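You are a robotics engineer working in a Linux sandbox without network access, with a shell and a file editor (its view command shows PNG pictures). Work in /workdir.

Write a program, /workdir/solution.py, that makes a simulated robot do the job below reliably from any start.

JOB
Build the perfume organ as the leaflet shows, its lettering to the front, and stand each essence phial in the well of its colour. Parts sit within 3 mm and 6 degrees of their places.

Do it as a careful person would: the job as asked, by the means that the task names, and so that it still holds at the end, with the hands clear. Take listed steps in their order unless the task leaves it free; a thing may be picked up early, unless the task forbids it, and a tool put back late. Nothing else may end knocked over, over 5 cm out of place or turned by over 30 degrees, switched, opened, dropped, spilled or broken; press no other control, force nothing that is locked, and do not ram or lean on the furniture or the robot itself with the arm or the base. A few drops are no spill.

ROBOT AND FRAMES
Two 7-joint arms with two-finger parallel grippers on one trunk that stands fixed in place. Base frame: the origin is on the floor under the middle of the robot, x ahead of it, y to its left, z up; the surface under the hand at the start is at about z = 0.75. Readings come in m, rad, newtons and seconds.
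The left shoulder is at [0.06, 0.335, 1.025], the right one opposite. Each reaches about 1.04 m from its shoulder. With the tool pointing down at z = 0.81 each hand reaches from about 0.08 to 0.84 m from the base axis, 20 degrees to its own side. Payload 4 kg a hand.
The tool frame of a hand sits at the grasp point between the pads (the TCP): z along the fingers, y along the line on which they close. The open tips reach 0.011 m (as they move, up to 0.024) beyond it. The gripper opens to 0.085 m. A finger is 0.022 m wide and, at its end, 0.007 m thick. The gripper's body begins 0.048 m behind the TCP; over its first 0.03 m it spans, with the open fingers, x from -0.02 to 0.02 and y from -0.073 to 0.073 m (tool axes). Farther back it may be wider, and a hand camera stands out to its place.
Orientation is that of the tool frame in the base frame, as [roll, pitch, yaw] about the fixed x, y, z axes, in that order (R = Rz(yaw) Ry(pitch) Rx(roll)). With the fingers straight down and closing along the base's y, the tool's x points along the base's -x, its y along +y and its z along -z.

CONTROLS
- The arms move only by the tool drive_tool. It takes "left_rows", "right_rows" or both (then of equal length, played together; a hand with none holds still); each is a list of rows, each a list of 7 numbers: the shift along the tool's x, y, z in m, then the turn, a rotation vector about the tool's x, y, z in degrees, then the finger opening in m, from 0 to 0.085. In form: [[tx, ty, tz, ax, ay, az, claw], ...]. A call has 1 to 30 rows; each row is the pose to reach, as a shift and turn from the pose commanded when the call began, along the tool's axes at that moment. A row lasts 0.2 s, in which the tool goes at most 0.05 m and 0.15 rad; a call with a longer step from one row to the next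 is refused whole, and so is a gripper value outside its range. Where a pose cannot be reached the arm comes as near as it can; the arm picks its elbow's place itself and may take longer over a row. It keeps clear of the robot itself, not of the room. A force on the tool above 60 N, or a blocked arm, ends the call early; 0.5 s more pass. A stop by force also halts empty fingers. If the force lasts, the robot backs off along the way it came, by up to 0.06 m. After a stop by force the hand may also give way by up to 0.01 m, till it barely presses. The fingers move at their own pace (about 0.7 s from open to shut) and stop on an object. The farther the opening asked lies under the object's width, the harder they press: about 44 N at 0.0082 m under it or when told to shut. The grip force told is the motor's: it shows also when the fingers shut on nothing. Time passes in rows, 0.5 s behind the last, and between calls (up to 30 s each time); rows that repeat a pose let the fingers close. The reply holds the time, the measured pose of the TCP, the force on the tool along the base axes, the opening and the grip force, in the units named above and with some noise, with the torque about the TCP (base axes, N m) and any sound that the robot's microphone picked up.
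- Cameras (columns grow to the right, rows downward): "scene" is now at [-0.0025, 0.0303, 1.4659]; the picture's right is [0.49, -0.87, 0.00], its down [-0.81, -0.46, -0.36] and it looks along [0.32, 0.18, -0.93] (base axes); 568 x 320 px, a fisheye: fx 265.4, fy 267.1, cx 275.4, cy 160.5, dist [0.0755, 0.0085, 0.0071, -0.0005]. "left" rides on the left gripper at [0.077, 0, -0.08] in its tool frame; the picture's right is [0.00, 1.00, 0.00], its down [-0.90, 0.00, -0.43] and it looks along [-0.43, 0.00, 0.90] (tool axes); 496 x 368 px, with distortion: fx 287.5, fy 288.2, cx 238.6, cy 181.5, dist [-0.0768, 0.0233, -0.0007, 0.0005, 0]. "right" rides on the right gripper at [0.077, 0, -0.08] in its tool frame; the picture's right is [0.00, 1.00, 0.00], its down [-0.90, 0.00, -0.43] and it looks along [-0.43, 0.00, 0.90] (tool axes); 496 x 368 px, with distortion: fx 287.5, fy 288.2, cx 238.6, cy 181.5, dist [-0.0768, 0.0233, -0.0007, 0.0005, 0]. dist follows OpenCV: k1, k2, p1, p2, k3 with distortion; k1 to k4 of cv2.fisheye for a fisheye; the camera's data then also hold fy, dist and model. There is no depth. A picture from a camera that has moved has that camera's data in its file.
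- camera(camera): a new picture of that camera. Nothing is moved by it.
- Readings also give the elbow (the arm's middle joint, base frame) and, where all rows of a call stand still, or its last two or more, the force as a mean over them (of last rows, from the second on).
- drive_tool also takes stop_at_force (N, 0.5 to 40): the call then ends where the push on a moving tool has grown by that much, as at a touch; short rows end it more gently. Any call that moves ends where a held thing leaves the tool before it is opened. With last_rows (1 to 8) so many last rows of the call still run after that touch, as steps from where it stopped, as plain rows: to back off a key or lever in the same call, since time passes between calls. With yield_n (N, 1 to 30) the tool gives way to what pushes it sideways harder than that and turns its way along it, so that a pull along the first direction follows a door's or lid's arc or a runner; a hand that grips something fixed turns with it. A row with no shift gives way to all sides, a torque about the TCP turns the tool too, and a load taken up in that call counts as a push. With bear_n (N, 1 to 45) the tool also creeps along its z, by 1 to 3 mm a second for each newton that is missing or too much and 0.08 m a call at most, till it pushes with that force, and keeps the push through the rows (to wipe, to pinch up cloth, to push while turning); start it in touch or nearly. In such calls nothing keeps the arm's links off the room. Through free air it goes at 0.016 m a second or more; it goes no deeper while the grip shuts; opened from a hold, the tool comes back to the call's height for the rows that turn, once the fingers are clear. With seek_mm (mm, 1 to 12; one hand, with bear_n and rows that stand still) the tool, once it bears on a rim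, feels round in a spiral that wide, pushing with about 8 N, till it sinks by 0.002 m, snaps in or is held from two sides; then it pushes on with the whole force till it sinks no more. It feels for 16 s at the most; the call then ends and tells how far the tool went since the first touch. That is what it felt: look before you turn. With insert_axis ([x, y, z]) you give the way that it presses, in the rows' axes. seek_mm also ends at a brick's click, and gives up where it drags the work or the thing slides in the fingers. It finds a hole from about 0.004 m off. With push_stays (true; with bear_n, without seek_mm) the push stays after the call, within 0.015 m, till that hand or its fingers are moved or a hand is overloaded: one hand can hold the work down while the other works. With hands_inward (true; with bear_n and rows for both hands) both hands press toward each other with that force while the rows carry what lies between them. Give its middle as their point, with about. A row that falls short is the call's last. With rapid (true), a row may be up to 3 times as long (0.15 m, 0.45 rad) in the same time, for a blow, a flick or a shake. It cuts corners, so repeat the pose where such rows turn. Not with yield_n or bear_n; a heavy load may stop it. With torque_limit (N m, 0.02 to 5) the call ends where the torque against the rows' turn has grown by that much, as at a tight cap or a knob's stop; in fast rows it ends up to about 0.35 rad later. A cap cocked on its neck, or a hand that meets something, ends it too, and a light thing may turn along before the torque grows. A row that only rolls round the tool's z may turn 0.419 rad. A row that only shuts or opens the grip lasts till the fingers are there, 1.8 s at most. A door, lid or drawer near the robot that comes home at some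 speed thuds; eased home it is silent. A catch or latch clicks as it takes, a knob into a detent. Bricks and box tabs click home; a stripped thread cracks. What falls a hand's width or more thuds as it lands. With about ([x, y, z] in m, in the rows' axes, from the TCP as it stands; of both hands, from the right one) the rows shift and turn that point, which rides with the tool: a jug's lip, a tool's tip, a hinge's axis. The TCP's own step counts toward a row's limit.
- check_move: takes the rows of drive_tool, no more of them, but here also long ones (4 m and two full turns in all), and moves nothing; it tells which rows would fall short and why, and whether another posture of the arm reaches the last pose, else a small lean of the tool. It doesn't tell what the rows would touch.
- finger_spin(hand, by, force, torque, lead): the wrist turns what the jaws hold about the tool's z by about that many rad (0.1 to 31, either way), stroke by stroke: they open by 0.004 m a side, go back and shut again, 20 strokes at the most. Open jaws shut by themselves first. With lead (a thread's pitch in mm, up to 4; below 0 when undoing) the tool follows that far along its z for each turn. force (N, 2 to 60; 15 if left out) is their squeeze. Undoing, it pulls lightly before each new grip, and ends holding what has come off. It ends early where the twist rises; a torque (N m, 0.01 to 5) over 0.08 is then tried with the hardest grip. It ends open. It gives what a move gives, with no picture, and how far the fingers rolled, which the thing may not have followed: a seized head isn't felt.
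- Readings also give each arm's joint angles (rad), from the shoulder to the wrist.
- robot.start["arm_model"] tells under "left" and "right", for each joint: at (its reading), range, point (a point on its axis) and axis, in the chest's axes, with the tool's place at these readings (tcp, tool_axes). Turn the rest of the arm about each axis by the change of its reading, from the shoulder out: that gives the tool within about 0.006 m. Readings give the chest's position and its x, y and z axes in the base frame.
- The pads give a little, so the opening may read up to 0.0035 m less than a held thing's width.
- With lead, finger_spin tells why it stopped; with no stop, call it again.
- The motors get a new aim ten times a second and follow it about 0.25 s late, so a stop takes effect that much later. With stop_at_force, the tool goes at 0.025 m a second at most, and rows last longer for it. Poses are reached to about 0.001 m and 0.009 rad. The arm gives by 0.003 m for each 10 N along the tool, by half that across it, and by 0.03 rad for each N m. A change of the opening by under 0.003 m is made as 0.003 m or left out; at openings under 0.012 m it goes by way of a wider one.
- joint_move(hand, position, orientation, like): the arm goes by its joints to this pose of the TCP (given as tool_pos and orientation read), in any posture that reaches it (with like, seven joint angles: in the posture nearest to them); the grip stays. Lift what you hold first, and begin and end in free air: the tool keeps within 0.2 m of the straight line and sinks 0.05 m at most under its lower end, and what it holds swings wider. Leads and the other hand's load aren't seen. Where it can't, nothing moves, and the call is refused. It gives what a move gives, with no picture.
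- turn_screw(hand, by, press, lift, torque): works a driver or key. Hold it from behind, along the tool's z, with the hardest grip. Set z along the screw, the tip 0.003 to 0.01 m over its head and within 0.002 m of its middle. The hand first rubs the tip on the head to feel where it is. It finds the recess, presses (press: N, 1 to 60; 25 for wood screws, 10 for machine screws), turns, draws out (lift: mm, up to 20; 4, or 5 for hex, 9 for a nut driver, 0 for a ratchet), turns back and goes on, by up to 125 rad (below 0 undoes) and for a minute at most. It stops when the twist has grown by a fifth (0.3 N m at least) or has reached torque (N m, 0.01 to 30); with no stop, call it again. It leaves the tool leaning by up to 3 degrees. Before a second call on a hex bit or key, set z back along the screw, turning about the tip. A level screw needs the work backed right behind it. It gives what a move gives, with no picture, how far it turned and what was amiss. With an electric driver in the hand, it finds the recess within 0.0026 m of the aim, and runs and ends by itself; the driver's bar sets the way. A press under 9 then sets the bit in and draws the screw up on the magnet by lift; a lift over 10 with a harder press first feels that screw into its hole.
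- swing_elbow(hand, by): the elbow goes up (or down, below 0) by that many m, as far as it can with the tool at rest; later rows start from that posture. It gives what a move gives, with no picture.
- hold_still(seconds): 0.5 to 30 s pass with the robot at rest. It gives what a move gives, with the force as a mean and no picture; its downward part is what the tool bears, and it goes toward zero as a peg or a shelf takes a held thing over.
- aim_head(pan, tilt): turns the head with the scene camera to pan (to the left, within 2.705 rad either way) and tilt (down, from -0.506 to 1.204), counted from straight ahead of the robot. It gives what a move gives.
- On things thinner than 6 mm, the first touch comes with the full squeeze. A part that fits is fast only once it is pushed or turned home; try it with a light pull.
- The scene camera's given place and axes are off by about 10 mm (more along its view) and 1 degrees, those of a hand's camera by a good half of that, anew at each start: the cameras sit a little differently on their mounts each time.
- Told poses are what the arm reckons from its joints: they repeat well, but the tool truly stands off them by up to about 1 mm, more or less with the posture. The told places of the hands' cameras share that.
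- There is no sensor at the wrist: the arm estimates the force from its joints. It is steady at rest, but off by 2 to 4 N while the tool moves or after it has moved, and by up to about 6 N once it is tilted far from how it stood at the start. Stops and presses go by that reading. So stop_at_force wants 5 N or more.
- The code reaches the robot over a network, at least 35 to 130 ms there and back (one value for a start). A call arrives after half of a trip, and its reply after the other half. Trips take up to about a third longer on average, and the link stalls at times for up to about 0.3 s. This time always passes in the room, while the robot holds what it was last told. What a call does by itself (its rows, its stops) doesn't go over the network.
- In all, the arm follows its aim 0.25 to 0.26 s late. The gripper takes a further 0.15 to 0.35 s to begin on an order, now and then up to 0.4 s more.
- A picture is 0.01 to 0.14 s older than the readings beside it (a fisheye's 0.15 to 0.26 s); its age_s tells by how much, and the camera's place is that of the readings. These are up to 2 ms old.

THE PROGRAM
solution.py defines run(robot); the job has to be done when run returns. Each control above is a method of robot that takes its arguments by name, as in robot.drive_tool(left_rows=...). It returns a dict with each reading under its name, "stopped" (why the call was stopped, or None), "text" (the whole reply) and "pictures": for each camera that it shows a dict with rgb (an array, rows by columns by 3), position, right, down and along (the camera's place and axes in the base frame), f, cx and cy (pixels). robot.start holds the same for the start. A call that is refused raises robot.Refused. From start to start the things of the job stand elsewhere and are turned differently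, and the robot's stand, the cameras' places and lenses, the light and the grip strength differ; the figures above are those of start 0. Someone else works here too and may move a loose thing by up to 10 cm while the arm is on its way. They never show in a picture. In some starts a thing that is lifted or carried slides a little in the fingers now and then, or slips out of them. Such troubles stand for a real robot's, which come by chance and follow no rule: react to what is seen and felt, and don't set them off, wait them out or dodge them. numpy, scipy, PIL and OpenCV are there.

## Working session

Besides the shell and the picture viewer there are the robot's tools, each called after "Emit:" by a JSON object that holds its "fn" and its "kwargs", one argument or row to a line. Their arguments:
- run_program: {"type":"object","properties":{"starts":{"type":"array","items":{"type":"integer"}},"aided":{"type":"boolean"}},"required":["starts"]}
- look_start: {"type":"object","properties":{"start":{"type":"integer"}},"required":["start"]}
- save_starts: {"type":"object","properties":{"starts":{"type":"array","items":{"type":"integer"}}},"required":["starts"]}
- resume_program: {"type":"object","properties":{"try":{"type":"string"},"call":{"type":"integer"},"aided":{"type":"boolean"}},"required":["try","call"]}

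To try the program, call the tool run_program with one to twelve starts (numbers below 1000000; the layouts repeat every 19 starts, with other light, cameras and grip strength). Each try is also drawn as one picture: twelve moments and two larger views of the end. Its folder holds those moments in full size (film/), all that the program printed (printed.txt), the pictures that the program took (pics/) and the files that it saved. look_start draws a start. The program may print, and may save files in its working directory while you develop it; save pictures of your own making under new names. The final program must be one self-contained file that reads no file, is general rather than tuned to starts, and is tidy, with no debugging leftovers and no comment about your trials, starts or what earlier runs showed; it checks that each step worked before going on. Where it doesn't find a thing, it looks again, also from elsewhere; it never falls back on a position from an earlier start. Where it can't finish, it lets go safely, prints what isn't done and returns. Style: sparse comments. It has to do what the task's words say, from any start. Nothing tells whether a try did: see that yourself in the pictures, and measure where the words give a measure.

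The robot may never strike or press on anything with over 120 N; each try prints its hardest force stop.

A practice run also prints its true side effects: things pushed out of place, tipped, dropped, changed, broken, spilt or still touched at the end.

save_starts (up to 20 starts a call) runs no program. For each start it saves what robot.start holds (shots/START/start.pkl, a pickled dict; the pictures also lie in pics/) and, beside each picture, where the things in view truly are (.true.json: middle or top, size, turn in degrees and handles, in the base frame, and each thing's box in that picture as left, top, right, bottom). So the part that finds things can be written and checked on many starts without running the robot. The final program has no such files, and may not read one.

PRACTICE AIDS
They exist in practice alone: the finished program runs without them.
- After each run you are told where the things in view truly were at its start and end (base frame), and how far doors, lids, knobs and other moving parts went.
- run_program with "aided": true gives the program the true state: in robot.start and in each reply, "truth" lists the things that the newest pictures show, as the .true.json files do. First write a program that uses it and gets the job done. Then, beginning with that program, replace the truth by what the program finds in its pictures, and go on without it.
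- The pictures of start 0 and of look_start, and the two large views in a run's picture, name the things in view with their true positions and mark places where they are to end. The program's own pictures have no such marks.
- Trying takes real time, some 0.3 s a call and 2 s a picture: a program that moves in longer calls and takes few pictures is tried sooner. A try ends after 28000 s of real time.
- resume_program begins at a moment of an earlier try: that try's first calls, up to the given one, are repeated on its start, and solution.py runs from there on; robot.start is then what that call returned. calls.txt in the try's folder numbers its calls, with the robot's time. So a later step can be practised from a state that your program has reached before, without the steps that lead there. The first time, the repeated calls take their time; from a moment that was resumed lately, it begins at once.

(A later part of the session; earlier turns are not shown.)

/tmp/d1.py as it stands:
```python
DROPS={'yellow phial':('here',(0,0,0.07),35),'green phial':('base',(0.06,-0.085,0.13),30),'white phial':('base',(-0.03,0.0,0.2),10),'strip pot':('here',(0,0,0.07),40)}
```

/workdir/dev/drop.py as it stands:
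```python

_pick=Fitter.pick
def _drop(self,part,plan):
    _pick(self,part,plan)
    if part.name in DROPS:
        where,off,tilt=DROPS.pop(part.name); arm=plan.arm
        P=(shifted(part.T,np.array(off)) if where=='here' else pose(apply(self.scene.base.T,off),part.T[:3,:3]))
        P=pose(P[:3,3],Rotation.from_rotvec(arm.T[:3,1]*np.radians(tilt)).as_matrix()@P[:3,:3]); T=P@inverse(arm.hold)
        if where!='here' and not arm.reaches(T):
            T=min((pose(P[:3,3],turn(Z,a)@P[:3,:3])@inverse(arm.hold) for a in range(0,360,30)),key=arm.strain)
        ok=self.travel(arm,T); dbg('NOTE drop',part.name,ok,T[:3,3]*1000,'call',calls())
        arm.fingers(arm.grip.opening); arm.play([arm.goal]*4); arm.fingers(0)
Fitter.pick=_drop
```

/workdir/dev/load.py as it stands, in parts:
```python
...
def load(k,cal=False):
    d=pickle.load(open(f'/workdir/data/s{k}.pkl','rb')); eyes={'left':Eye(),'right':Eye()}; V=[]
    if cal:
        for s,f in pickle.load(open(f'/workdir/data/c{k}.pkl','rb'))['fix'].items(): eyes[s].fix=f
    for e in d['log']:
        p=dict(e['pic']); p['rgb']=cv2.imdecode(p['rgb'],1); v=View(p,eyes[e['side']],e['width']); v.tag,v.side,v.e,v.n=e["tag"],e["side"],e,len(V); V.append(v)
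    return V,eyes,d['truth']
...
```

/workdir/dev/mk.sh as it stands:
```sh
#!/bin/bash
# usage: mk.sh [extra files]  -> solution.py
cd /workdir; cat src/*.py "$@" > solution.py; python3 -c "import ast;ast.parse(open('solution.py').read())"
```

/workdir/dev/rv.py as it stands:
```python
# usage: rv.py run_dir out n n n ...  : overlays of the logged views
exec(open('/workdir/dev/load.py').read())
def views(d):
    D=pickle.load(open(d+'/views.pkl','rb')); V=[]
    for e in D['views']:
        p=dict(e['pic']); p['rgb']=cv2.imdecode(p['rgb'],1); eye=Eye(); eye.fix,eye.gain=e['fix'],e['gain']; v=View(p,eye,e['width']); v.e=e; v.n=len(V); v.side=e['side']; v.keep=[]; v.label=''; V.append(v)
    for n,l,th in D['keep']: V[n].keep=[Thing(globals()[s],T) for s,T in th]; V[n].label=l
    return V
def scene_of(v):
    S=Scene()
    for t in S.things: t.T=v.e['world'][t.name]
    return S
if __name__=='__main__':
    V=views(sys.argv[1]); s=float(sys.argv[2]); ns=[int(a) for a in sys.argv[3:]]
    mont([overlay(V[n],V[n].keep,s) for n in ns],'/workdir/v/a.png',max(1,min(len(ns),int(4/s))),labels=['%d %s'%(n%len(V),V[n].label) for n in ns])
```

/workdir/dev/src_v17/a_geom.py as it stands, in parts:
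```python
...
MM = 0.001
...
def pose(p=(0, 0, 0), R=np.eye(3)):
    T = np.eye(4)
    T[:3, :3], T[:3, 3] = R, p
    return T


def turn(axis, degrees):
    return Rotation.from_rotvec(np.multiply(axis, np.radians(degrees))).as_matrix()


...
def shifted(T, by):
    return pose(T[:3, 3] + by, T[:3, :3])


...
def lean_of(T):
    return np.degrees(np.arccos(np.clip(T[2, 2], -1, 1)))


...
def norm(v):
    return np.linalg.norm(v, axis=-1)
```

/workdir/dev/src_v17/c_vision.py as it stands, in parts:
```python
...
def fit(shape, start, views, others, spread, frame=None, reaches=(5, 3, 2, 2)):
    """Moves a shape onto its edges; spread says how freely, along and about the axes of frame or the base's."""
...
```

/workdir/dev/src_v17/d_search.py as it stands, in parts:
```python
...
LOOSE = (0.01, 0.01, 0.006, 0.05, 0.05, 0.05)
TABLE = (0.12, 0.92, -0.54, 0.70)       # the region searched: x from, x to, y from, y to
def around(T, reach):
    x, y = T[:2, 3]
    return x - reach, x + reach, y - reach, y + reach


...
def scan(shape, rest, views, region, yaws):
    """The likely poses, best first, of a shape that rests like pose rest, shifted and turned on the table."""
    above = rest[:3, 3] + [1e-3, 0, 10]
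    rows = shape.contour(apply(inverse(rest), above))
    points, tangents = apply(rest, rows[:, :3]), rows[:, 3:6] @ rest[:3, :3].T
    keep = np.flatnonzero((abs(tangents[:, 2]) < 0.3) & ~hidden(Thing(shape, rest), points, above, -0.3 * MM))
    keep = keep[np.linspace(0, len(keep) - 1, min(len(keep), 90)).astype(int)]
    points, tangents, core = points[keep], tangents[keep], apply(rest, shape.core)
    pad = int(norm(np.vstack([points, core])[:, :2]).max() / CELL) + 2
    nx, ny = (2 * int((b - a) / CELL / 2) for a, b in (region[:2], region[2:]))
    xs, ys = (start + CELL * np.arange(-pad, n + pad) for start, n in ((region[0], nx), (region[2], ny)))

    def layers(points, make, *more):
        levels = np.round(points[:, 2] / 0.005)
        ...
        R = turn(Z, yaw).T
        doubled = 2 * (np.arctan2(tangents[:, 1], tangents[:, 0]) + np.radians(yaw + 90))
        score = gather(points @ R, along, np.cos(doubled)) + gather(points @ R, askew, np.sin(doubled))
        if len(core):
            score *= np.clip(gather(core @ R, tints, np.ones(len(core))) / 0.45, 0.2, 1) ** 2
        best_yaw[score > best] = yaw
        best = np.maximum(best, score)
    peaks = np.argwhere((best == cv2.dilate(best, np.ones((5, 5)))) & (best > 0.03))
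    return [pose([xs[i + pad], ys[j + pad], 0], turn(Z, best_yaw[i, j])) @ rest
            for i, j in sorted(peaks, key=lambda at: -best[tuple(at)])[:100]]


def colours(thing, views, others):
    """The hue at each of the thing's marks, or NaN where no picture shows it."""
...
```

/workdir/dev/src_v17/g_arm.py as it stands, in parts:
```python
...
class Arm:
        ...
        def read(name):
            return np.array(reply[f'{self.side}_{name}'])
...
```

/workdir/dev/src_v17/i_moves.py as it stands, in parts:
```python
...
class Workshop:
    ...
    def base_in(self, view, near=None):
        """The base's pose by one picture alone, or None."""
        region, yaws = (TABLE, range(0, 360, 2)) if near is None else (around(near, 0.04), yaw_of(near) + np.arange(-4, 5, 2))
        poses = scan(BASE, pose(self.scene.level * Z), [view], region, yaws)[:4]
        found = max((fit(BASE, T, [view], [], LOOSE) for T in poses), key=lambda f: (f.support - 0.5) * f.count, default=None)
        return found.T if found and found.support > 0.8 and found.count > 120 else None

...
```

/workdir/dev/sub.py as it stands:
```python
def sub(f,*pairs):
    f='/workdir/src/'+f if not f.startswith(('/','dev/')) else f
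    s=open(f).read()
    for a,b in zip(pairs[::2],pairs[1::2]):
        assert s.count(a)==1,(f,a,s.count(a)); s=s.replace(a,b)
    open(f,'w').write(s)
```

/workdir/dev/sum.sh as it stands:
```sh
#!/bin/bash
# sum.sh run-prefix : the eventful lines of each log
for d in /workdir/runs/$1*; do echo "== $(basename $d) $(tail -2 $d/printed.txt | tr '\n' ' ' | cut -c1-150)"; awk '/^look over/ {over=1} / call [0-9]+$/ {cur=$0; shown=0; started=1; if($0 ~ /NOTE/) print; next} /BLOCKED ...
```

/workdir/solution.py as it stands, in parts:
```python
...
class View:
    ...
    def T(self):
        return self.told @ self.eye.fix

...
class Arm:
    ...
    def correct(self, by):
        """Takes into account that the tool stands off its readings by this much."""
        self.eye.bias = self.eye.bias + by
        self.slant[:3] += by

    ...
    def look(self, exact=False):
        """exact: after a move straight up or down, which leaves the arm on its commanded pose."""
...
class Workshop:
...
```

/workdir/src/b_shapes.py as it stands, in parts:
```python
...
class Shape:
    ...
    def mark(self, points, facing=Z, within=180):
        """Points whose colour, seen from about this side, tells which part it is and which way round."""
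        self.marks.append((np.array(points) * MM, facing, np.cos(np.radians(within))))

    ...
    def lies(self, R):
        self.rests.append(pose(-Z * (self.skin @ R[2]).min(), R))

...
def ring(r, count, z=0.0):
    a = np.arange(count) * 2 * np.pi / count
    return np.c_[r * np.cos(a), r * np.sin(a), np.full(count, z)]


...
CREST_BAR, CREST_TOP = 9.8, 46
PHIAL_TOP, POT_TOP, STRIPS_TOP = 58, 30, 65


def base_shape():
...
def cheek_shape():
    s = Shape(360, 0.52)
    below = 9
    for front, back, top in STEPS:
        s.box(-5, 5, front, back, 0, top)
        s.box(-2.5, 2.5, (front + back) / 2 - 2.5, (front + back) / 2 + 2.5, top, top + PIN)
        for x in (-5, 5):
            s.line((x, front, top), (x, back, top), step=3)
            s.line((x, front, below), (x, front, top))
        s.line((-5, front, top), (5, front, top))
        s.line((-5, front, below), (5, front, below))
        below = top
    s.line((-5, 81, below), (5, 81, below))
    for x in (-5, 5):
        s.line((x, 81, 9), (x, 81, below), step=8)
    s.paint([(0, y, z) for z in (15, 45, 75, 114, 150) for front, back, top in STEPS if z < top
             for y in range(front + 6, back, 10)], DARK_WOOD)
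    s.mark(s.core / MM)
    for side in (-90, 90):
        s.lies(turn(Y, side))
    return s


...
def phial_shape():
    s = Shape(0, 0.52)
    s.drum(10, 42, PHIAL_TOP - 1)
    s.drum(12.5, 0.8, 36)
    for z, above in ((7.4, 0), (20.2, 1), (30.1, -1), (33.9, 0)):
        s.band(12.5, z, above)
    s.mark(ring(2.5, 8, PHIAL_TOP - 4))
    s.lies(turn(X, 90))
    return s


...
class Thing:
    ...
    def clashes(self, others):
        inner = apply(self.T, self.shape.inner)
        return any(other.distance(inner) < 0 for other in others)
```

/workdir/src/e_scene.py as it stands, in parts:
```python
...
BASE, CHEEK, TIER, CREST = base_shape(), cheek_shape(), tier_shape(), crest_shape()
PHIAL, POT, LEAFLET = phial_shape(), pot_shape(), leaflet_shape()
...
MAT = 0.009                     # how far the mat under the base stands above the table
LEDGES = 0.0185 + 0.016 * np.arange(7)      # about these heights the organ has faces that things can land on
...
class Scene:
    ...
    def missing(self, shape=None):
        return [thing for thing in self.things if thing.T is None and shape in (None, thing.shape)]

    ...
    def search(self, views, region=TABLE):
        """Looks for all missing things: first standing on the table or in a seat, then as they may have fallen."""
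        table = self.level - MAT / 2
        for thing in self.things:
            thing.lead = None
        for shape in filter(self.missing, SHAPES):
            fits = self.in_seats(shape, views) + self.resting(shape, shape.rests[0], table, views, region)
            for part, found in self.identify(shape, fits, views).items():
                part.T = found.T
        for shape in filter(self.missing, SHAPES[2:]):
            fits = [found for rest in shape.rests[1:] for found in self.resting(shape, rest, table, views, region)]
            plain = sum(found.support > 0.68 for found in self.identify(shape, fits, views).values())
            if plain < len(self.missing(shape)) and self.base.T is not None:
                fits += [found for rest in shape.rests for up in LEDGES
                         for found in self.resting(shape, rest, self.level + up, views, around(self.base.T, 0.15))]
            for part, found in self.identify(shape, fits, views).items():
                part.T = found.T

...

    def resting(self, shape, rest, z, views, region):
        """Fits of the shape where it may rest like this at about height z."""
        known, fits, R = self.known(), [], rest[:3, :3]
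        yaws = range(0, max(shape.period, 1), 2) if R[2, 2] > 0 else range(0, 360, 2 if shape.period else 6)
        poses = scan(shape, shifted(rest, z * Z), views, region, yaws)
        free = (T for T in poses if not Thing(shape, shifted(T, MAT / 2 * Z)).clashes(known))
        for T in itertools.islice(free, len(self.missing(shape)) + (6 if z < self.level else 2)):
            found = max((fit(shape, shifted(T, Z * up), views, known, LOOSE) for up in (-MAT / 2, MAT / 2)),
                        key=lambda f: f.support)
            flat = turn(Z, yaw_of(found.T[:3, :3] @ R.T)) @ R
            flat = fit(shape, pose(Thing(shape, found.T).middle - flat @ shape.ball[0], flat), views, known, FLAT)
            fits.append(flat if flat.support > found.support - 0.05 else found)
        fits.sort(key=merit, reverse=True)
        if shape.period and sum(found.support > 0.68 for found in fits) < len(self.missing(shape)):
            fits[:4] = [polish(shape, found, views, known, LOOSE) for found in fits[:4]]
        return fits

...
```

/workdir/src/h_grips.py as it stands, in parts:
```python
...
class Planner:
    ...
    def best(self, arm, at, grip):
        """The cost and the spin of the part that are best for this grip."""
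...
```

Emit:
{"fn": "resume_program", "kwargs": {
  "try": "023_start62",
  "call": 187,
  "aided": true
}}

```text
start 62: the program ran to its end; ended at 441 s after 40 calls; force stops 0; side effects: none; picture: runs/024_start62/film.png
truly, at the start (base frame, m): organ base middle [0.488, 0.1, 0.77], turned -90.0 degrees; stepped cheek middle [0.576, -0.218, 0.845], turned -180.0 degrees; stepped cheek middle [0.628, -0.218, 0.845], turned -180.0 degrees; green tier middle [0.479, 0.39, 0.767], turned -90.0 degrees; brown essence phial middle [0.461, -0.272, 0.788], turned -69.0 degrees; black essence phial middle [0.393, -0.203, 0.788], turned -111.0 degrees; teal essence phial middle [0.519, -0.154, 0.788], turned -43.0 degrees; grey essence phial middle [0.461, -0.095, 0.788], turned -108.0 degrees; pink tier middle [0.555, 0.39, 0.767], turned -90.0 degrees; red essence phial middle [0.403, -0.095, 0.788], turned -160.0 degrees; purple essence phial middle [0.519, -0.272, 0.788], turned -17.0 degrees; pink essence phial middle [0.461, -0.154, 0.788], turned -95.0 degrees; blue essence phial middle [0.403, -0.272, 0.788], turned -121.0 degrees; cream tier middle [0.403, 0.39, 0.767], turned -90.0 degrees; yellow essence phial middle [0.519, -0.213, 0.788], turned -30.0 degrees; green essence phial middle [0.461, -0.213, 0.788], turned -82.0 degrees
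truly, at the end (base frame, m): organ base middle [0.488, 0.1, 0.77], turned -90.0 degrees; stepped cheek middle [0.51, -0.012, 0.859], turned -90.0 degrees; stepped cheek middle [0.509, 0.212, 0.859], turned -90.0 degrees; green tier middle [0.452, 0.1, 0.801], turned -90.0 degrees; brown essence phial middle [0.461, -0.272, 0.788], turned -69.0 degrees; black essence phial middle [0.393, -0.203, 0.788], turned -111.0 degrees; teal essence phial middle [0.519, -0.154, 0.788], turned -43.0 degrees; grey essence phial middle [0.461, -0.095, 0.788], turned -108.0 degrees; pink tier middle [0.501, 0.1, 0.833], turned -90.0 degrees; red essence phial middle [0.403, -0.095, 0.788], turned -160.0 degrees; purple essence phial middle [0.519, -0.272, 0.788], turned -17.0 degrees; pink essence phial middle [0.461, -0.154, 0.788], turned -95.0 degrees; blue essence phial middle [0.403, -0.272, 0.788], turned -121.0 degrees; cream tier middle [0.549, 0.1, 0.865], turned -90.0 degrees; yellow essence phial middle [0.519, -0.213, 0.788], turned -30.0 degrees; green essence phial middle [0.461, -0.213, 0.788], turned -82.0 degrees
the base is not found
Not in place: left cheek, right cheek, green tier, pink tier, cream tier, crest, yellow phial, green phial, white phial, orange phial, red phial, purple phial, pink phial, blue phial, brown phial, black phial, teal phial, grey phial, strip pot
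calls 40 sim 441.4 pics 18 real 84
```

```bash
cd /workdir && cat > dev/state.py <<'EOF'
# state.py run call : prints a survey replacement that restores the state of that run at that call
import pickle,sys,numpy as np,re
d,n=sys.argv[1],int(sys.argv[2]); V=pickle.load(open(d+'/views.pkl','rb'))['views']
after=[v for v in V if v['call']>n][0]
cal={l.split()[1]:np.array([float(x) for x in re.findall(r'-?\d+\.\d*',l.split(']')[1])]) for l in open(d+'/log.txt') if l.startswith('cal')}
eyes={s:[(v['fix'].tolist(),v['gain'].tolist()) for v in V if v['side']==s and v['call']>80][0] for s in ('left','right')}
print('\n_W=%r\n_E=%r\n_B=%r'%({k:None if T is None else T.tolist() for k,T in after['world'].items()},eyes,((cal['right']-cal['left'])/2000).tolist()))
print('''def _survey(self):
    for t in self.scene.things: t.T=None if _W[t.name] is None else np.array(_W[t.name])
    for a in self.arms:
        a.eye.fix,a.eye.gain=map(np.array,_E[a.side]); a.correct(np.array(_B)*a.sign); a.claw=a.width; a.look()
    self.scene.level=self.scene.base.T[2,3]
    self.spots=[]
Workshop.survey=_survey''')
EOF
python3 dev/state.py runs/023_start62 187 > /tmp/s62.py; dev/mk.sh dev/dbg.py /tmp/d1.py dev/drop.py /tmp/s62.py; grep -n "_B=" solution.py
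```

```text
1842:_B=[-0.00025, 0.0003500000000000014, 0.00039999999999997725]
```

Emit:
{"fn": "resume_program", "kwargs": {
  "try": "023_start62",
  "call": 187,
  "aided": true
}}

```text
start 62: the program ran to its end; ended at 2983 s after 1033 calls; force stops 0; side effects: or yellow on the floor; picture: runs/025_start62/film.png
truly, at the start (base frame, m): organ base middle [0.488, 0.1, 0.77], turned -90.0 degrees; stepped cheek middle [0.576, -0.218, 0.845], turned -180.0 degrees; stepped cheek middle [0.628, -0.218, 0.845], turned -180.0 degrees; green tier middle [0.479, 0.39, 0.767], turned -90.0 degrees; brown essence phial middle [0.461, -0.272, 0.788], turned -69.0 degrees; black essence phial middle [0.393, -0.203, 0.788], turned -111.0 degrees; teal essence phial middle [0.519, -0.154, 0.788], turned -43.0 degrees; grey essence phial middle [0.461, -0.095, 0.788], turned -108.0 degrees; pink tier middle [0.555, 0.39, 0.767], turned -90.0 degrees; red essence phial middle [0.403, -0.095, 0.788], turned -160.0 degrees; purple essence phial middle [0.519, -0.272, 0.788], turned -17.0 degrees; pink essence phial middle [0.461, -0.154, 0.788], turned -95.0 degrees; blue essence phial middle [0.403, -0.272, 0.788], turned -121.0 degrees; cream tier middle [0.403, 0.39, 0.767], turned -90.0 degrees; yellow essence phial middle [0.519, -0.213, 0.788], turned -30.0 degrees; green essence phial middle [0.461, -0.213, 0.788], turned -82.0 degrees
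truly, at the end (base frame, m): organ base middle [0.488, 0.1, 0.77], turned -90.0 degrees; stepped cheek middle [0.51, -0.011, 0.859], turned -90.0 degrees; stepped cheek middle [0.509, 0.213, 0.859], turned -90.0 degrees; green tier middle [0.453, 0.101, 0.801], turned -90.0 degrees; brown essence phial middle [0.453, 0.177, 0.826], turned -128.0 degrees; black essence phial middle [0.453, 0.126, 0.826], turned -75.0 degrees; teal essence phial middle [0.453, 0.077, 0.826], turned 113.0 degrees; grey essence phial middle [0.454, 0.027, 0.826], turned 128.0 degrees; pink tier middle [0.501, 0.1, 0.833], turned -90.0 degrees; red essence phial middle [0.501, 0.175, 0.858], turned 76.0 degrees; purple essence phial middle [0.501, 0.125, 0.858], turned -77.0 degrees; pink essence phial middle [0.502, 0.076, 0.858], turned -155.0 degrees; blue essence phial middle [0.501, 0.025, 0.858], turned 29.0 degrees; cream tier middle [0.549, 0.1, 0.865], turned -90.0 degrees; green essence phial middle [0.415, 0.015, 0.803], turned -53.0 degrees; white essence phial middle [0.431, 0.164, 0.822], turned 49.0 degrees
the yellow phial slipped out of the fingers
the green phial slipped out of the fingers
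the white phial slipped out of the fingers
the strip pot slipped out of the fingers
the green phial is not where it was
the white phial is not where it was
Not in place: yellow phial, green phial, white phial
calls 1033 sim 2982.5 pics 376 real 1951
```

```bash
cd /workdir && dev/sum.sh 025 140 70
```

```text
== 025_start62 Not in place: yellow phial, green phial, white phial calls 1033 sim 2982.5 pics 376 real 1951 
yellow phial left 3.8 call 2
 NOTE unwind left yellow phial
NOTE drop yellow phial False [ 519.7 -247.7  916.2] call 14
NOTE drop yellow phial False [ 519.7 -247.7  916.2] call 14
  SOUND 15 ['heard: thud']
  SOUND 16 ['heard: thud, thud']
TROUBLE 17 ('the yellow phial slipped out of the fingers',) None
 sweep for yellow phial None
 sweep for yellow phial None
 sweep for yellow phial None
 sweep for yellow phial None
 sweep for yellow phial None
 sweep for yellow phial None
NOTE drop green phial True [403.9  10.3 948.6] call 209
NOTE drop green phial True [403.9  10.3 948.6] call 209
  SOUND 210 ['heard: thud']
TROUBLE 212 ('the green phial slipped out of the fingers',) None
 sweep for green phial None
 sweep for green phial None
 sweep for green phial None
 sweep for green phial None
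 sweep for green phial None
 sweep for green phial None
NOTE drop white phial True [ 484.4  139.1 1025. ] call 410
NOTE drop white phial True [ 484.4  139.1 1025. ] call 410
  SOUND 411 ['heard: thud']
TROUBLE 413 ('the white phial slipped out of the fingers',) None
 sweep for white phial None
 sweep for white phial None
 sweep for white phial None
 sweep for white phial None
 sweep for white phial None
 sweep for white phial None
black phial left 2.2 call 720
 BLOCKED [-1.2 -0.5 36.5  1.8  6.9 -0.3] [ 1.4 -0.6  2.3] stopped in row 5 (
 SEEK [-0.8  0.2 36.  -3.3  3.9 25. ] [-1.2 -1.   3. ] None
strip pot right 2.4 call 795
 NOTE unwind right strip pot
NOTE drop strip pot False [ 322.1 -230.3  878.8] call 810
NOTE drop strip pot False [ 322.1 -230.3  878.8] call 810
  SOUND 811 ['heard: thud']
TROUBLE 813 ('the strip pot slipped out of the fingers',) None
  found strip pot 0.86 hue 0.6 lean 0 [ 381.2 -218.1  759.2]
  found green phial 0.55 hue 1.5 lean 90 [427.3  64.3 818.7]
strip pot right 3.2 call 827
 SLID 301 0.88 0.87 24 [ -1.   -0.9  15.5   0.2 -37.4   0. ]
strip pot right 4.7 call 847
TROUBLE 850 ('the green phial is not where it was',) None
 sweep for strip pot None
  found white phial 0.55 hue 0.0 lean 0 [416.4 178.  770.9]
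 sweep for strip pot [0.4 0.1 0.8]
  found white phial 0.52 hue 0.0 lean 0 [416.8 177.8 771.6]
 sweep for strip pot [0.4 0.1 0.8]
  found strip pot 0.60 hue 1.4 lean 6 [398.3  97.9 781.2]
strip pot left 3.5 call 981
TROUBLE 984 ('the white phial is not where it was',) None
strip pot left 7.9 call 996
 SLID 367 0.94 0.82 16 [ -4.    0.3   5.2  -0.1 140.6  -0.1]
```

View /workdir/runs/025_start62/film.png

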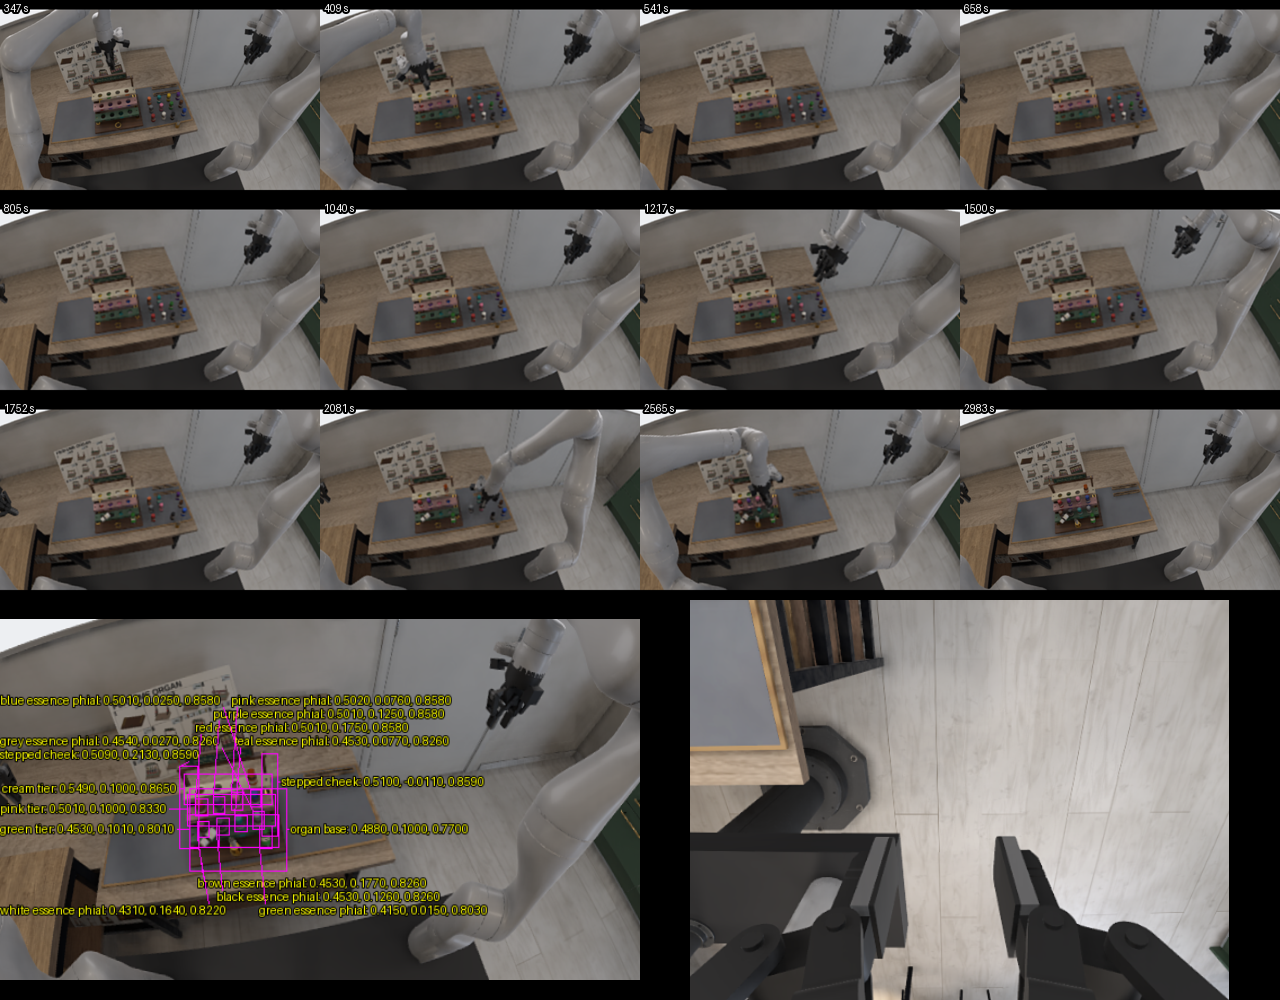

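```bash
cd /workdir && python3 - <<'EOF'
import pickle
V=pickle.load(open('runs/025_start62/views.pkl','rb'))['views']
print([(i,v['call']) for i,v in enumerate(V) if 208<v['call']<230 or 408<v['call']<430])
EOF
python3 dev/rv.py runs/025_start62 1.33 173 174 175 176 177 178
```

```text
[(82, 218), (83, 220), (84, 222), (85, 224), (86, 226), (87, 228), (159, 415), (160, 417), (161, 419), (162, 421), (163, 423), (164, 425), (165, 428)]
```

View /workdir/v/a.png

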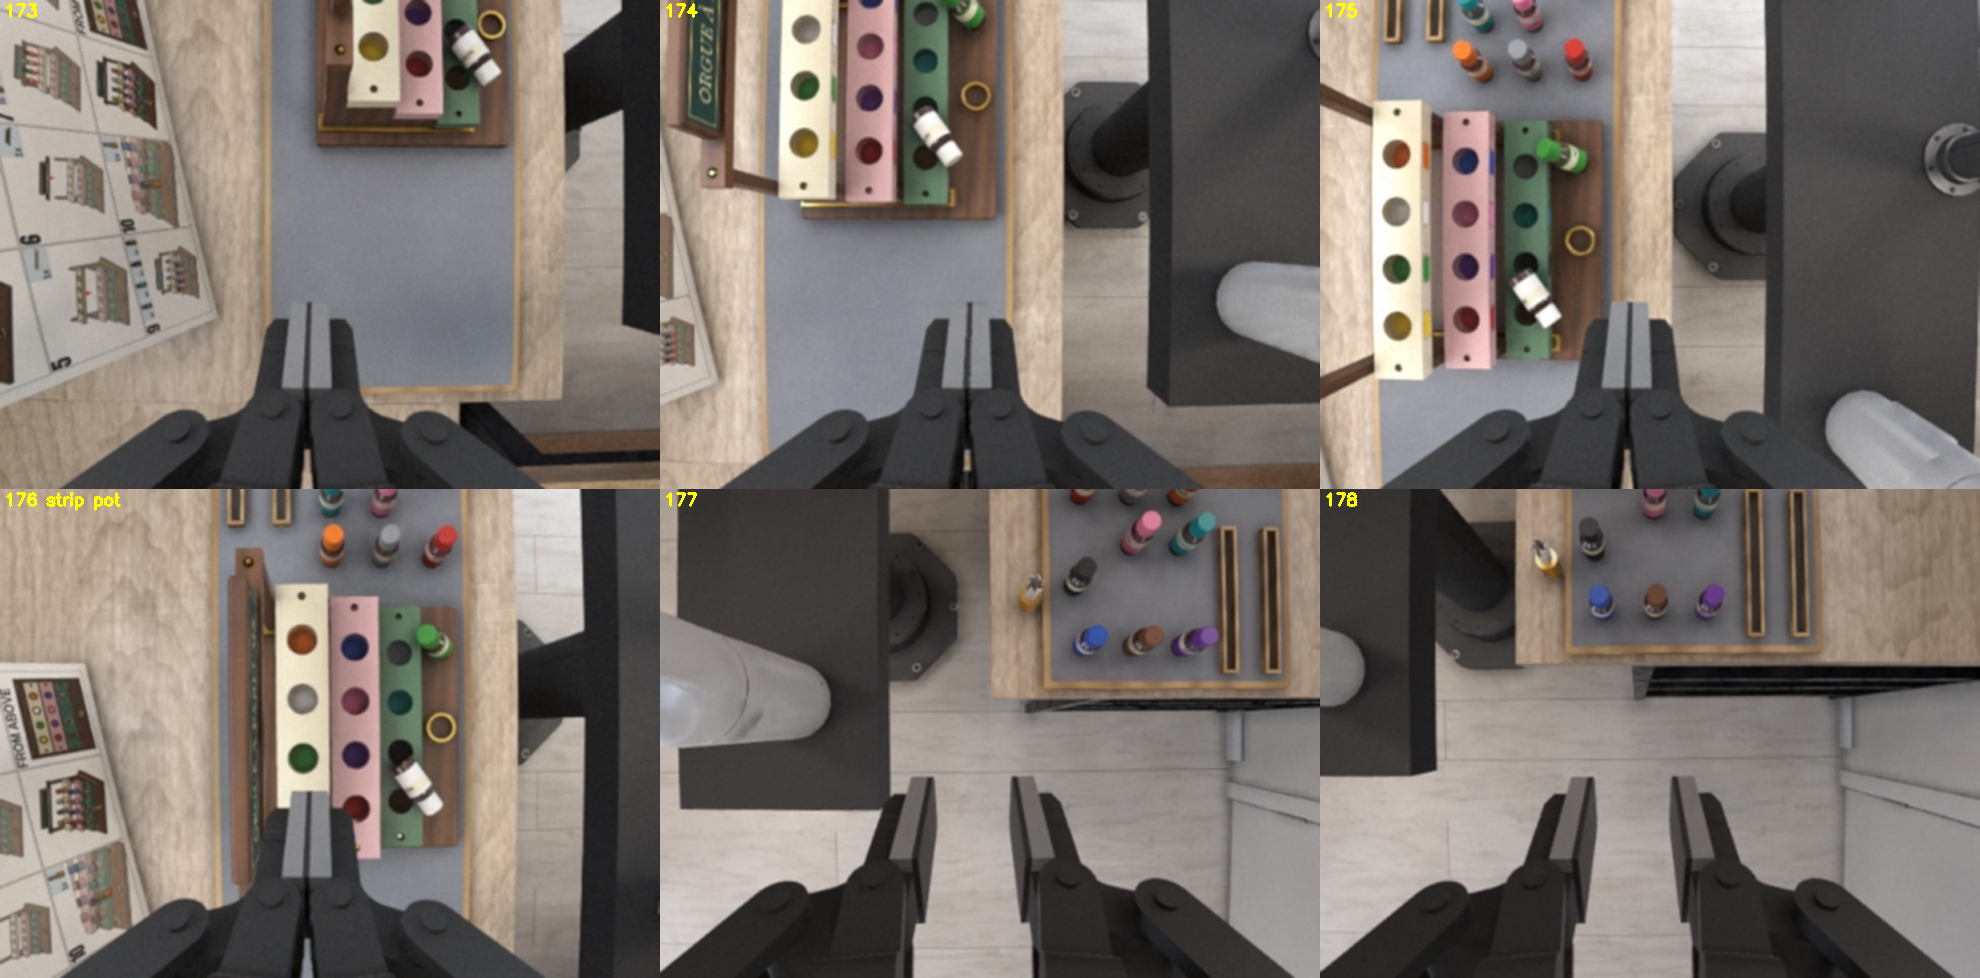

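```bash
cd /workdir && cat > dev/t_drop.py <<'EOF'
exec(open('/workdir/dev/rv.py').read().split("if __name__")[0])
V=views('runs/025_start62'); vs=V[159:165]; S=scene_of(V[160])
print([t.name for t in S.missing()])
known=S.known()
for up in LEDGES[1:4]:
    t0=time.time(); rest=PHIAL.rests[1]
    P=scan(PHIAL,shifted(rest,(S.level+up)*Z),vs,around(S.base.T,.15),range(0,360,6))
    print('up',up,'%.1fs'%(time.time()-t0))
    for i,T in enumerate(P):
        m=Thing(PHIAL,T).middle
        if norm(m[:2]-[.431,.164])<.02: 
            f=fit(PHIAL,T,vs,known,LOOSE); print(i,m*1000,T[:3,2],Thing(PHIAL,shifted(T,MAT/2*Z)).clashes(known),'%.2f'%f.support,f.count,Thing(PHIAL,f.T).middle*1000,f.T[:3,2])
EOF
python3 dev/t_drop.py; python3 dev/rv.py runs/025_start62 1.33 159 160 161 162 163 164
```

```text
['yellow phial', 'green phial', 'white phial']
up 0.0345 0.3s
92 [430.52 179.45 806.  ] [ 0.99 -0.1   0.  ] True 0.25 173 [429.2  179.73 803.54] [ 0.99 -0.17 -0.04]
up 0.0505 0.1s
0 [439.79 155.85 822.  ] [-0.59  0.81  0.  ] False 0.81 372 [439.57 156.52 821.94] [-0.59  0.81  0.04]
3 [428.73 169.95 822.  ] [ 0.5  -0.87  0.  ] False 0.36 434 [427.69 170.3  821.91] [ 0.54 -0.84  0.05]
51 [443.76 158.35 822.  ] [0.59 0.81 0.  ] False 0.23 387 [443.15 156.73 822.22] [ 0.6   0.8  -0.08]
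60 [433.76 183.35 822.  ] [0.59 0.81 0.  ] False 0.23 377 [435.32 185.72 820.82] [ 0.64  0.76 -0.01]
70 [448.03 173.   822.  ] [-0.99  0.1   0.  ] False 0.25 340 [448.47 171.81 822.34] [-0.99  0.09  0.08]
up 0.0665 0.1s
3 [434.83 155.   838.  ] [-0.5   0.87  0.  ] False 0.40 354 [436.46 154.84 833.54] [-0.54  0.83 -0.12]
9 [411.8  161.92 838.  ] [0.87 0.5  0.  ] False 0.31 354 [413.94 160.9  835.45] [0.87 0.49 0.02]
35 [433.73 162.45 838.  ] [ 0.5  -0.87  0.  ] False 0.35 415 [433.65 162.04 839.1 ] [ 0.52 -0.85  0.06]
74 [438.4  145.49 838.  ] [-0.81 -0.59  0.  ] False 0.27 375 [439.01 145.5  835.76] [-0.85 -0.52 -0.  ]
```

View /workdir/v/a.png

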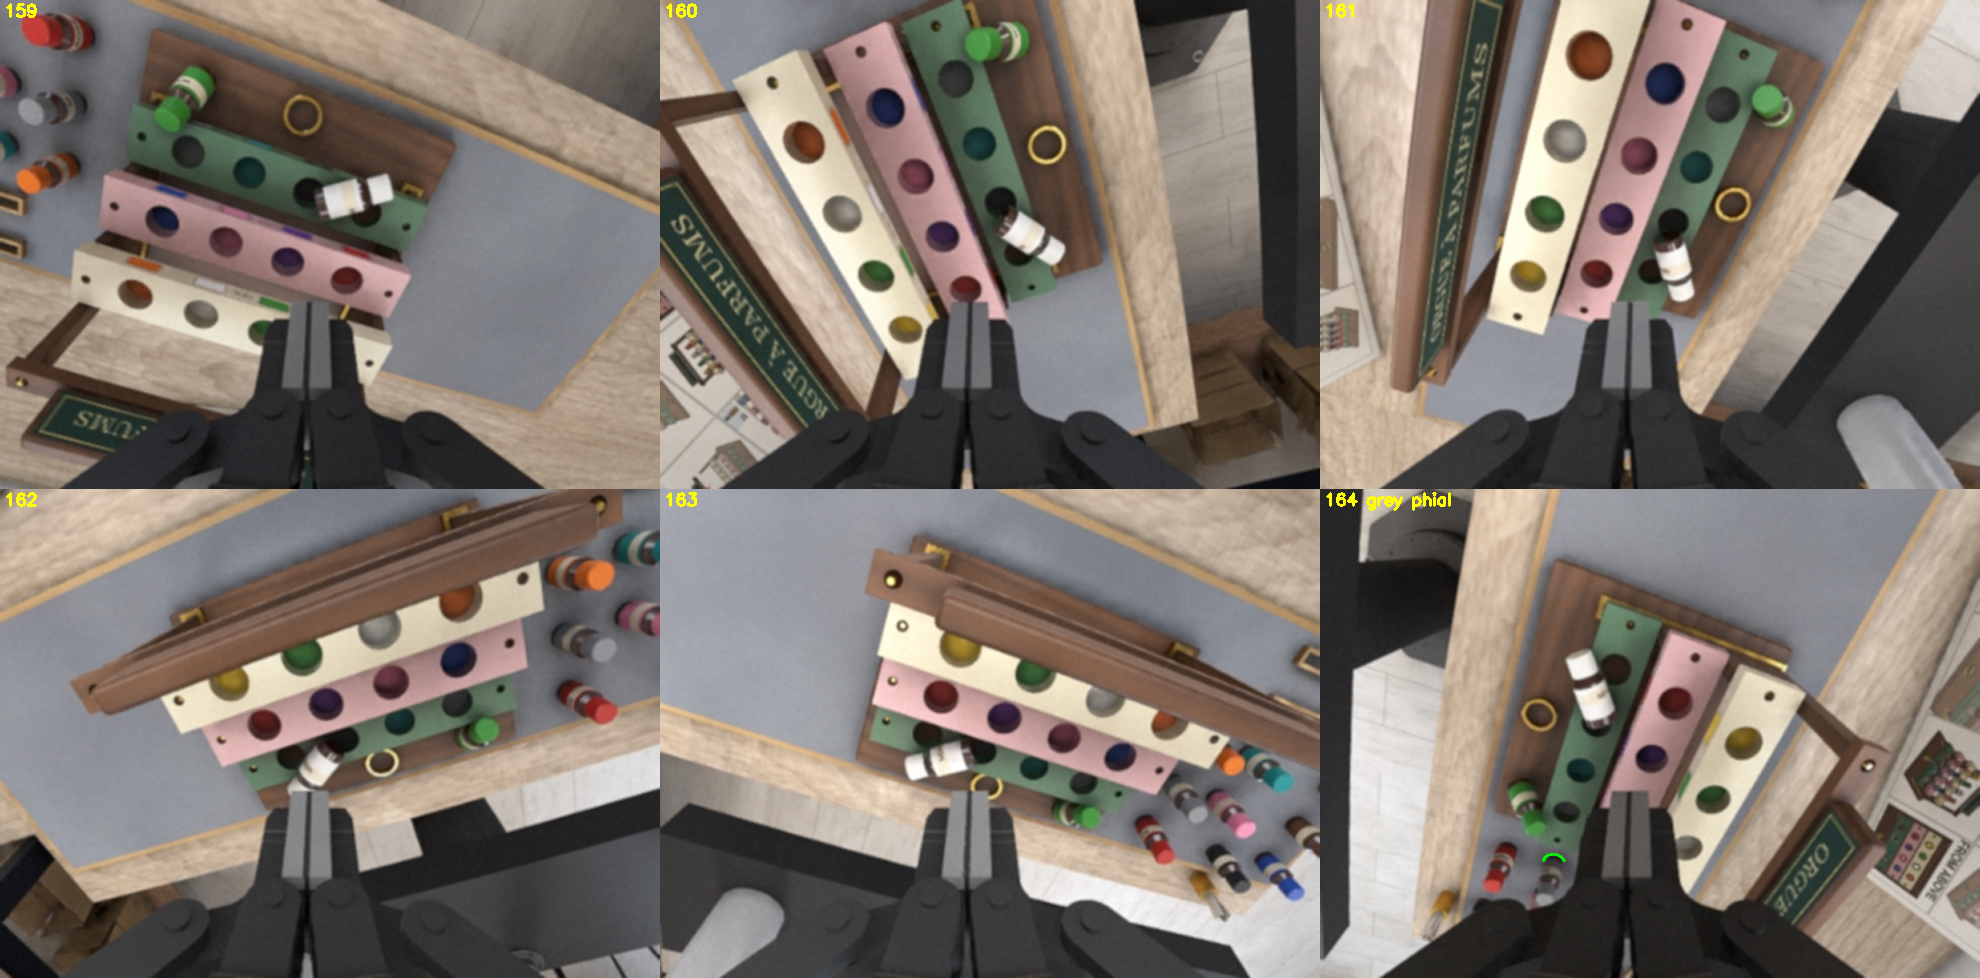

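```bash
cd /workdir && cat > dev/t_drop.py <<'EOF'
exec(open('/workdir/dev/rv.py').read().split("if __name__")[0])
V=views('runs/025_start62'); vs=V[159:165]; S=scene_of(V[160]); dbg=print
known=S.known()
for up in LEDGES[1:4]:
    F=S.resting(PHIAL,PHIAL.rests[1],S.level+up,vs,around(S.base.T,.15))
    for f in F[:2]:
        t=Thing(PHIAL,f.T); print(up,'%.2f'%f.support,f.count,t.middle*1000,f.T[:3,2],t.clashes(known),colours(t,vs,known))
t0=time.time(); S.search(vs,around(S.base.T,.22)); print(time.time()-t0)
EOF
python3 dev/t_drop.py
```

```text
0.0345 0.41 33 [540.33 152.96 806.87] [-0.   -1.   -0.01] False [[ 0.21 -0.11  4.45]]
0.0345 0.30 12 [540.32 184.53 811.25] [ 0.01 -1.    0.  ] False [[ 0.21 -0.13  4.37]]
0.0505 0.31 331 [452.77 143.91 813.52] [ 0.03 -1.   -0.  ] True [[ 0.01 -0.06  3.3 ]]
0.0505 0.27 338 [454.53  96.16 815.77] [ 0.05 -1.   -0.  ] True [[-0.59 -0.04  3.66]]
0.0665 0.30 147 [588.54  50.48 837.27] [ 0.04 -1.    0.  ] False [[ 0.31 -0.21  4.32]]
0.0665 0.30 183 [591.73 170.72 832.61] [ 0.07 -1.    0.  ] False [[ 0.25 -0.17  4.52]]
   refit | 0.20 0.18 262 [-0.01  0.41 -1.55 -0.21 -0.   -0.01] | 0.26 0.27 242 [   0.09    0.54   -2.66 -152.61  -21.31    1.48]
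   refit | 0.14 0.11 306 [-1.09  0.88 -1.34 -0.15 -0.23 -0.07] | 0.19 0.13 259 [  -0.62   -2.67   -7.42 -194.16    2.42   -0.29]
   refit | 0.14 0.13 298 [-0.44  1.48 -0.14 -0.3  -0.   -0.01] | 0.24 0.19 258 [  -0.66    0.88    0.39 -157.19  -47.81    3.35]
   refit | 0.16 0.09 285 [ 1.79 -1.   -2.72  0.03  0.18  0.04] | 0.28 0.26 322 [  0.09   3.81   4.04 169.21  18.34   1.29]
   refit | 0.15 0.13 260 [-0.57 -1.97  1.66  0.53 -0.19 -0.05] | 0.27 0.23 251 [ -0.42   0.04   6.64  -3.88 153.12   0.26]
   refit | 0.17 0.14 330 [ 0.12  0.49  3.03 -0.09  0.12  0.04] | 0.21 0.18 338 [  0.23   0.16  11.23  58.   -16.    -0.01]
   refit | 0.17 0.14 312 [ 0.84 -1.14 -0.65  0.29  0.45  0.13] | 0.31 0.28 384 [   0.96    0.03   11.72   62.89 -201.5     4.38]
   refit | 0.19 0.17 318 [ 0.76  2.75 -0.11 -0.26  0.26  0.07] | 0.28 0.24 327 [-0.47  4.04  6.48  4.8  27.49 -0.05]
   refit | 0.26 0.25 325 [-0.23 -3.4   0.69  0.95 -0.25 -0.07] | 0.30 0.27 322 [  1.81   0.62   1.52 116.78 -37.46  -2.54]
   refit | 0.22 0.22 366 [ 0.18 -0.54  0.71  0.74  0.64  0.08] | 0.32 0.32 432 [  0.36  -0.33  12.87 -86.44 -11.87   0.18]
   refit | 0.15 0.12 347 [1.26 0.48 0.51 0.05 0.77 0.13] | 0.32 0.23 361 [ -1.21  -2.65   3.35 205.85 -39.17  -2.66]
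   refit | 0.24 0.24 377 [-0.48 -2.71 -0.56  0.11 -0.66 -0.11] | 0.28 0.27 356 [  -0.59   -0.9     3.37 -216.66   18.66   -1.27]
31.748621702194214
```

```bash
cd /workdir && python3 - <<'EOF'
exec(open('/workdir/dev/sub.py').read())
sub('d_search.py', '"""The likely poses, best first, of a shape that rests like pose rest, shifted and turned on the table."""',
 '"""The likely poses, best first and with their scores, of a shape that rests like pose rest on a level face."""',
 "abs(tangents[:, 2]) < 0.3)", "abs(tangents[:, 2]) < 0.75)",
 "return [pose([xs[i + pad], ys[j + pad], 0], turn(Z, best_yaw[i, j])) @ rest", "return [(best[i, j], pose([xs[i + pad], ys[j + pad], 0], turn(Z, best_yaw[i, j])) @ rest)")
sub('i_moves.py', "poses = scan(BASE, pose(self.scene.level * Z), [view], region, yaws)[:4]", "poses = [T for _, T in scan(BASE, pose(self.scene.level * Z), [view], region, yaws)[:4]]")
sub('b_shapes.py', """    s.mark(ring(2.5, 8, PHIAL_TOP - 4))
    s.lies(turn(X, 90))
""", """    s.mark(ring(2.5, 8, PHIAL_TOP - 4))
    for lean in TOPPLED:
        s.lies(turn(X, lean))
""", """    s.mark(s.core / MM)
    s.lies(turn(X, 90))
""", """    s.mark(s.core / MM)
    for lean in TOPPLED:
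        s.lies(turn(X, lean))
""", """STRIPS_TOP = 58, 30, 65
""", """STRIPS_TOP = 58, 30, 65
TOPPLED = (90, 22, 45, 68, 115)         # the leans at which a round part that has fallen is looked for
""")
sub('e_scene.py', "        table = self.level - MAT / 2\n", "        table, ledges = [self.level - MAT / 2], self.level + LEDGES\n",
"""                fits += [found for rest in shape.rests for up in LEDGES
                         for found in self.resting(shape, rest, self.level + up, views, around(self.base.T, 0.15))]
""", """                fits += [found for rest in shape.rests
                         for found in self.resting(shape, rest, ledges, views, around(self.base.T, 0.15))]
""", "def resting(self, shape, rest, z, views, region):", "def resting(self, shape, rest, heights, views, region):",
"like this at about height z.", "like this at about one of these heights.",
"""        yaws = range(0, max(shape.period, 1), 2) if R[2, 2] > 0 else range(0, 360, 2 if shape.period else 6)
        poses = scan(shape, shifted(rest, z * Z), views, region, yaws)
        free = (T for T in poses if not Thing(shape, shifted(T, MAT / 2 * Z)).clashes(known))
        for T in itertools.islice(free, len(self.missing(shape)) + (6 if z < self.level else 2)):
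""", """        yaws = range(0, max(shape.period, 1), 2) if rest is shape.rests[0] else range(0, 360, 2 if shape.period else 6)
        hits = sorted((hit for z in heights for hit in scan(shape, shifted(rest, z * Z), views, region, yaws)),
                      key=lambda hit: -hit[0])
        free = (T for _, T in hits if not Thing(shape, shifted(T, MAT / 2 * Z)).clashes(known))
        for T in itertools.islice(free, len(self.missing(shape)) + 6):
""")
EOF
cat > dev/t_drop.py <<'EOF'
exec(open('/workdir/dev/rv.py').read().split("if __name__")[0])
V=views('runs/025_start62'); dbg=lambda *a: print(*a) if 'refit' not in a[0] else 0
for a,b,reg in ((159,165,.22),(82,88,.22),(165,177,1)):
    vs=V[a:b]; S=scene_of(V[a+1]); known=S.known()
    for rest in PHIAL.rests:
        F=S.resting(PHIAL,rest,S.level+LEDGES,vs,around(S.base.T,.15))
        for f in F[:2]:
            t=Thing(PHIAL,f.T); print('%.0f'%lean_of(rest),'%.2f'%f.support,f.count,t.middle*1000,'%.0f'%lean_of(f.T),t.clashes(known))
    t0=time.time(); S.search(vs,around(S.base.T,reg) if reg<1 else TABLE); print(time.time()-t0)
EOF
python3 dev/t_drop.py
```

```text
0 0.10 14 [556.75  20.07 827.05] 0 False
0 0.23 189 [601.6   -1.18 866.12] 0 False
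90 0.78 372 [439.68 156.3  822.11] 90 False
90 0.51 425 [448.5  143.86 822.23] 90 False
22 0.68 401 [419.76  10.91 800.73] 21 False
22 0.36 384 [420.15 169.33 803.11] 22 True
45 0.59 494 [414.77  10.83 804.32] 37 False
45 0.58 505 [413.15  13.87 805.15] 45 False
68 0.52 372 [438.62 156.7  824.15] 78 False
68 0.48 431 [416.36 188.03 815.87] 68 False
115 0.56 362 [440.82 154.69 826.35] 104 False
115 0.45 304 [429.71 167.62 826.59] 115 False
  found green phial 0.68 hue 0.2 lean 21 [409.4   11.48 773.76]
  found white phial 0.78 hue 0.0 lean 90 [456.63 132.89 822.11]
44.56910538673401
0 0.03 20 [566.11 120.78 826.63] 0 False
0 0.06 33 [563.76  67.17 826.22] 0 False
90 0.34 197 [403.48  99.81 781.04] 90 True
90 0.35 338 [383.93  99.04 789.05] 90 False
22 0.74 425 [419.17  11.6  801.27] 22 False
22 0.36 424 [458.67  20.31 838.18] 22 False
45 0.67 514 [413.95  12.67 804.49] 39 False
45 0.38 38 [553.49 161.81 825.65] 43 False
68 0.24 254 [516.75 -74.22 806.81] 68 True
68 0.28 401 [492.58 170.87 865.32] 68 False
115 0.42 368 [422.81  10.89 807.67] 115 True
115 0.46 40 [588.64  10.78 809.21] 115 False
  found green phial 0.74 hue 0.5 lean 22 [408.4   12.73 774.48]
37.290874004364014
0 0.34 422 [434.75  77.91 856.42] 0 False
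0 0.27 337 [512.46  58.9  908.58] 7 False
90 0.87 422 [439.7  156.58 822.31] 90 False
90 0.87 422 [439.73 156.6  822.3 ] 90 False
22 0.80 426 [418.35  11.62 801.96] 25 False
22 0.39 431 [420.95 168.94 803.15] 22 True
45 0.84 480 [416.03  12.35 803.34] 33 False
45 0.63 489 [414.77  11.71 804.5 ] 37 False
68 0.81 436 [439.33 157.06 822.02] 84 False
68 0.48 506 [417.66 188.95 815.81] 68 False
115 0.65 369 [440.82 154.93 826.67] 106 False
115 0.42 388 [446.27 145.79 830.  ] 115 False
  found green phial 0.84 hue 0.5 lean 33 [400.59  15.08 779.06]
  found white phial 0.87 hue 0.0 lean 90 [456.75 133.24 822.31]
45.60136437416077
```

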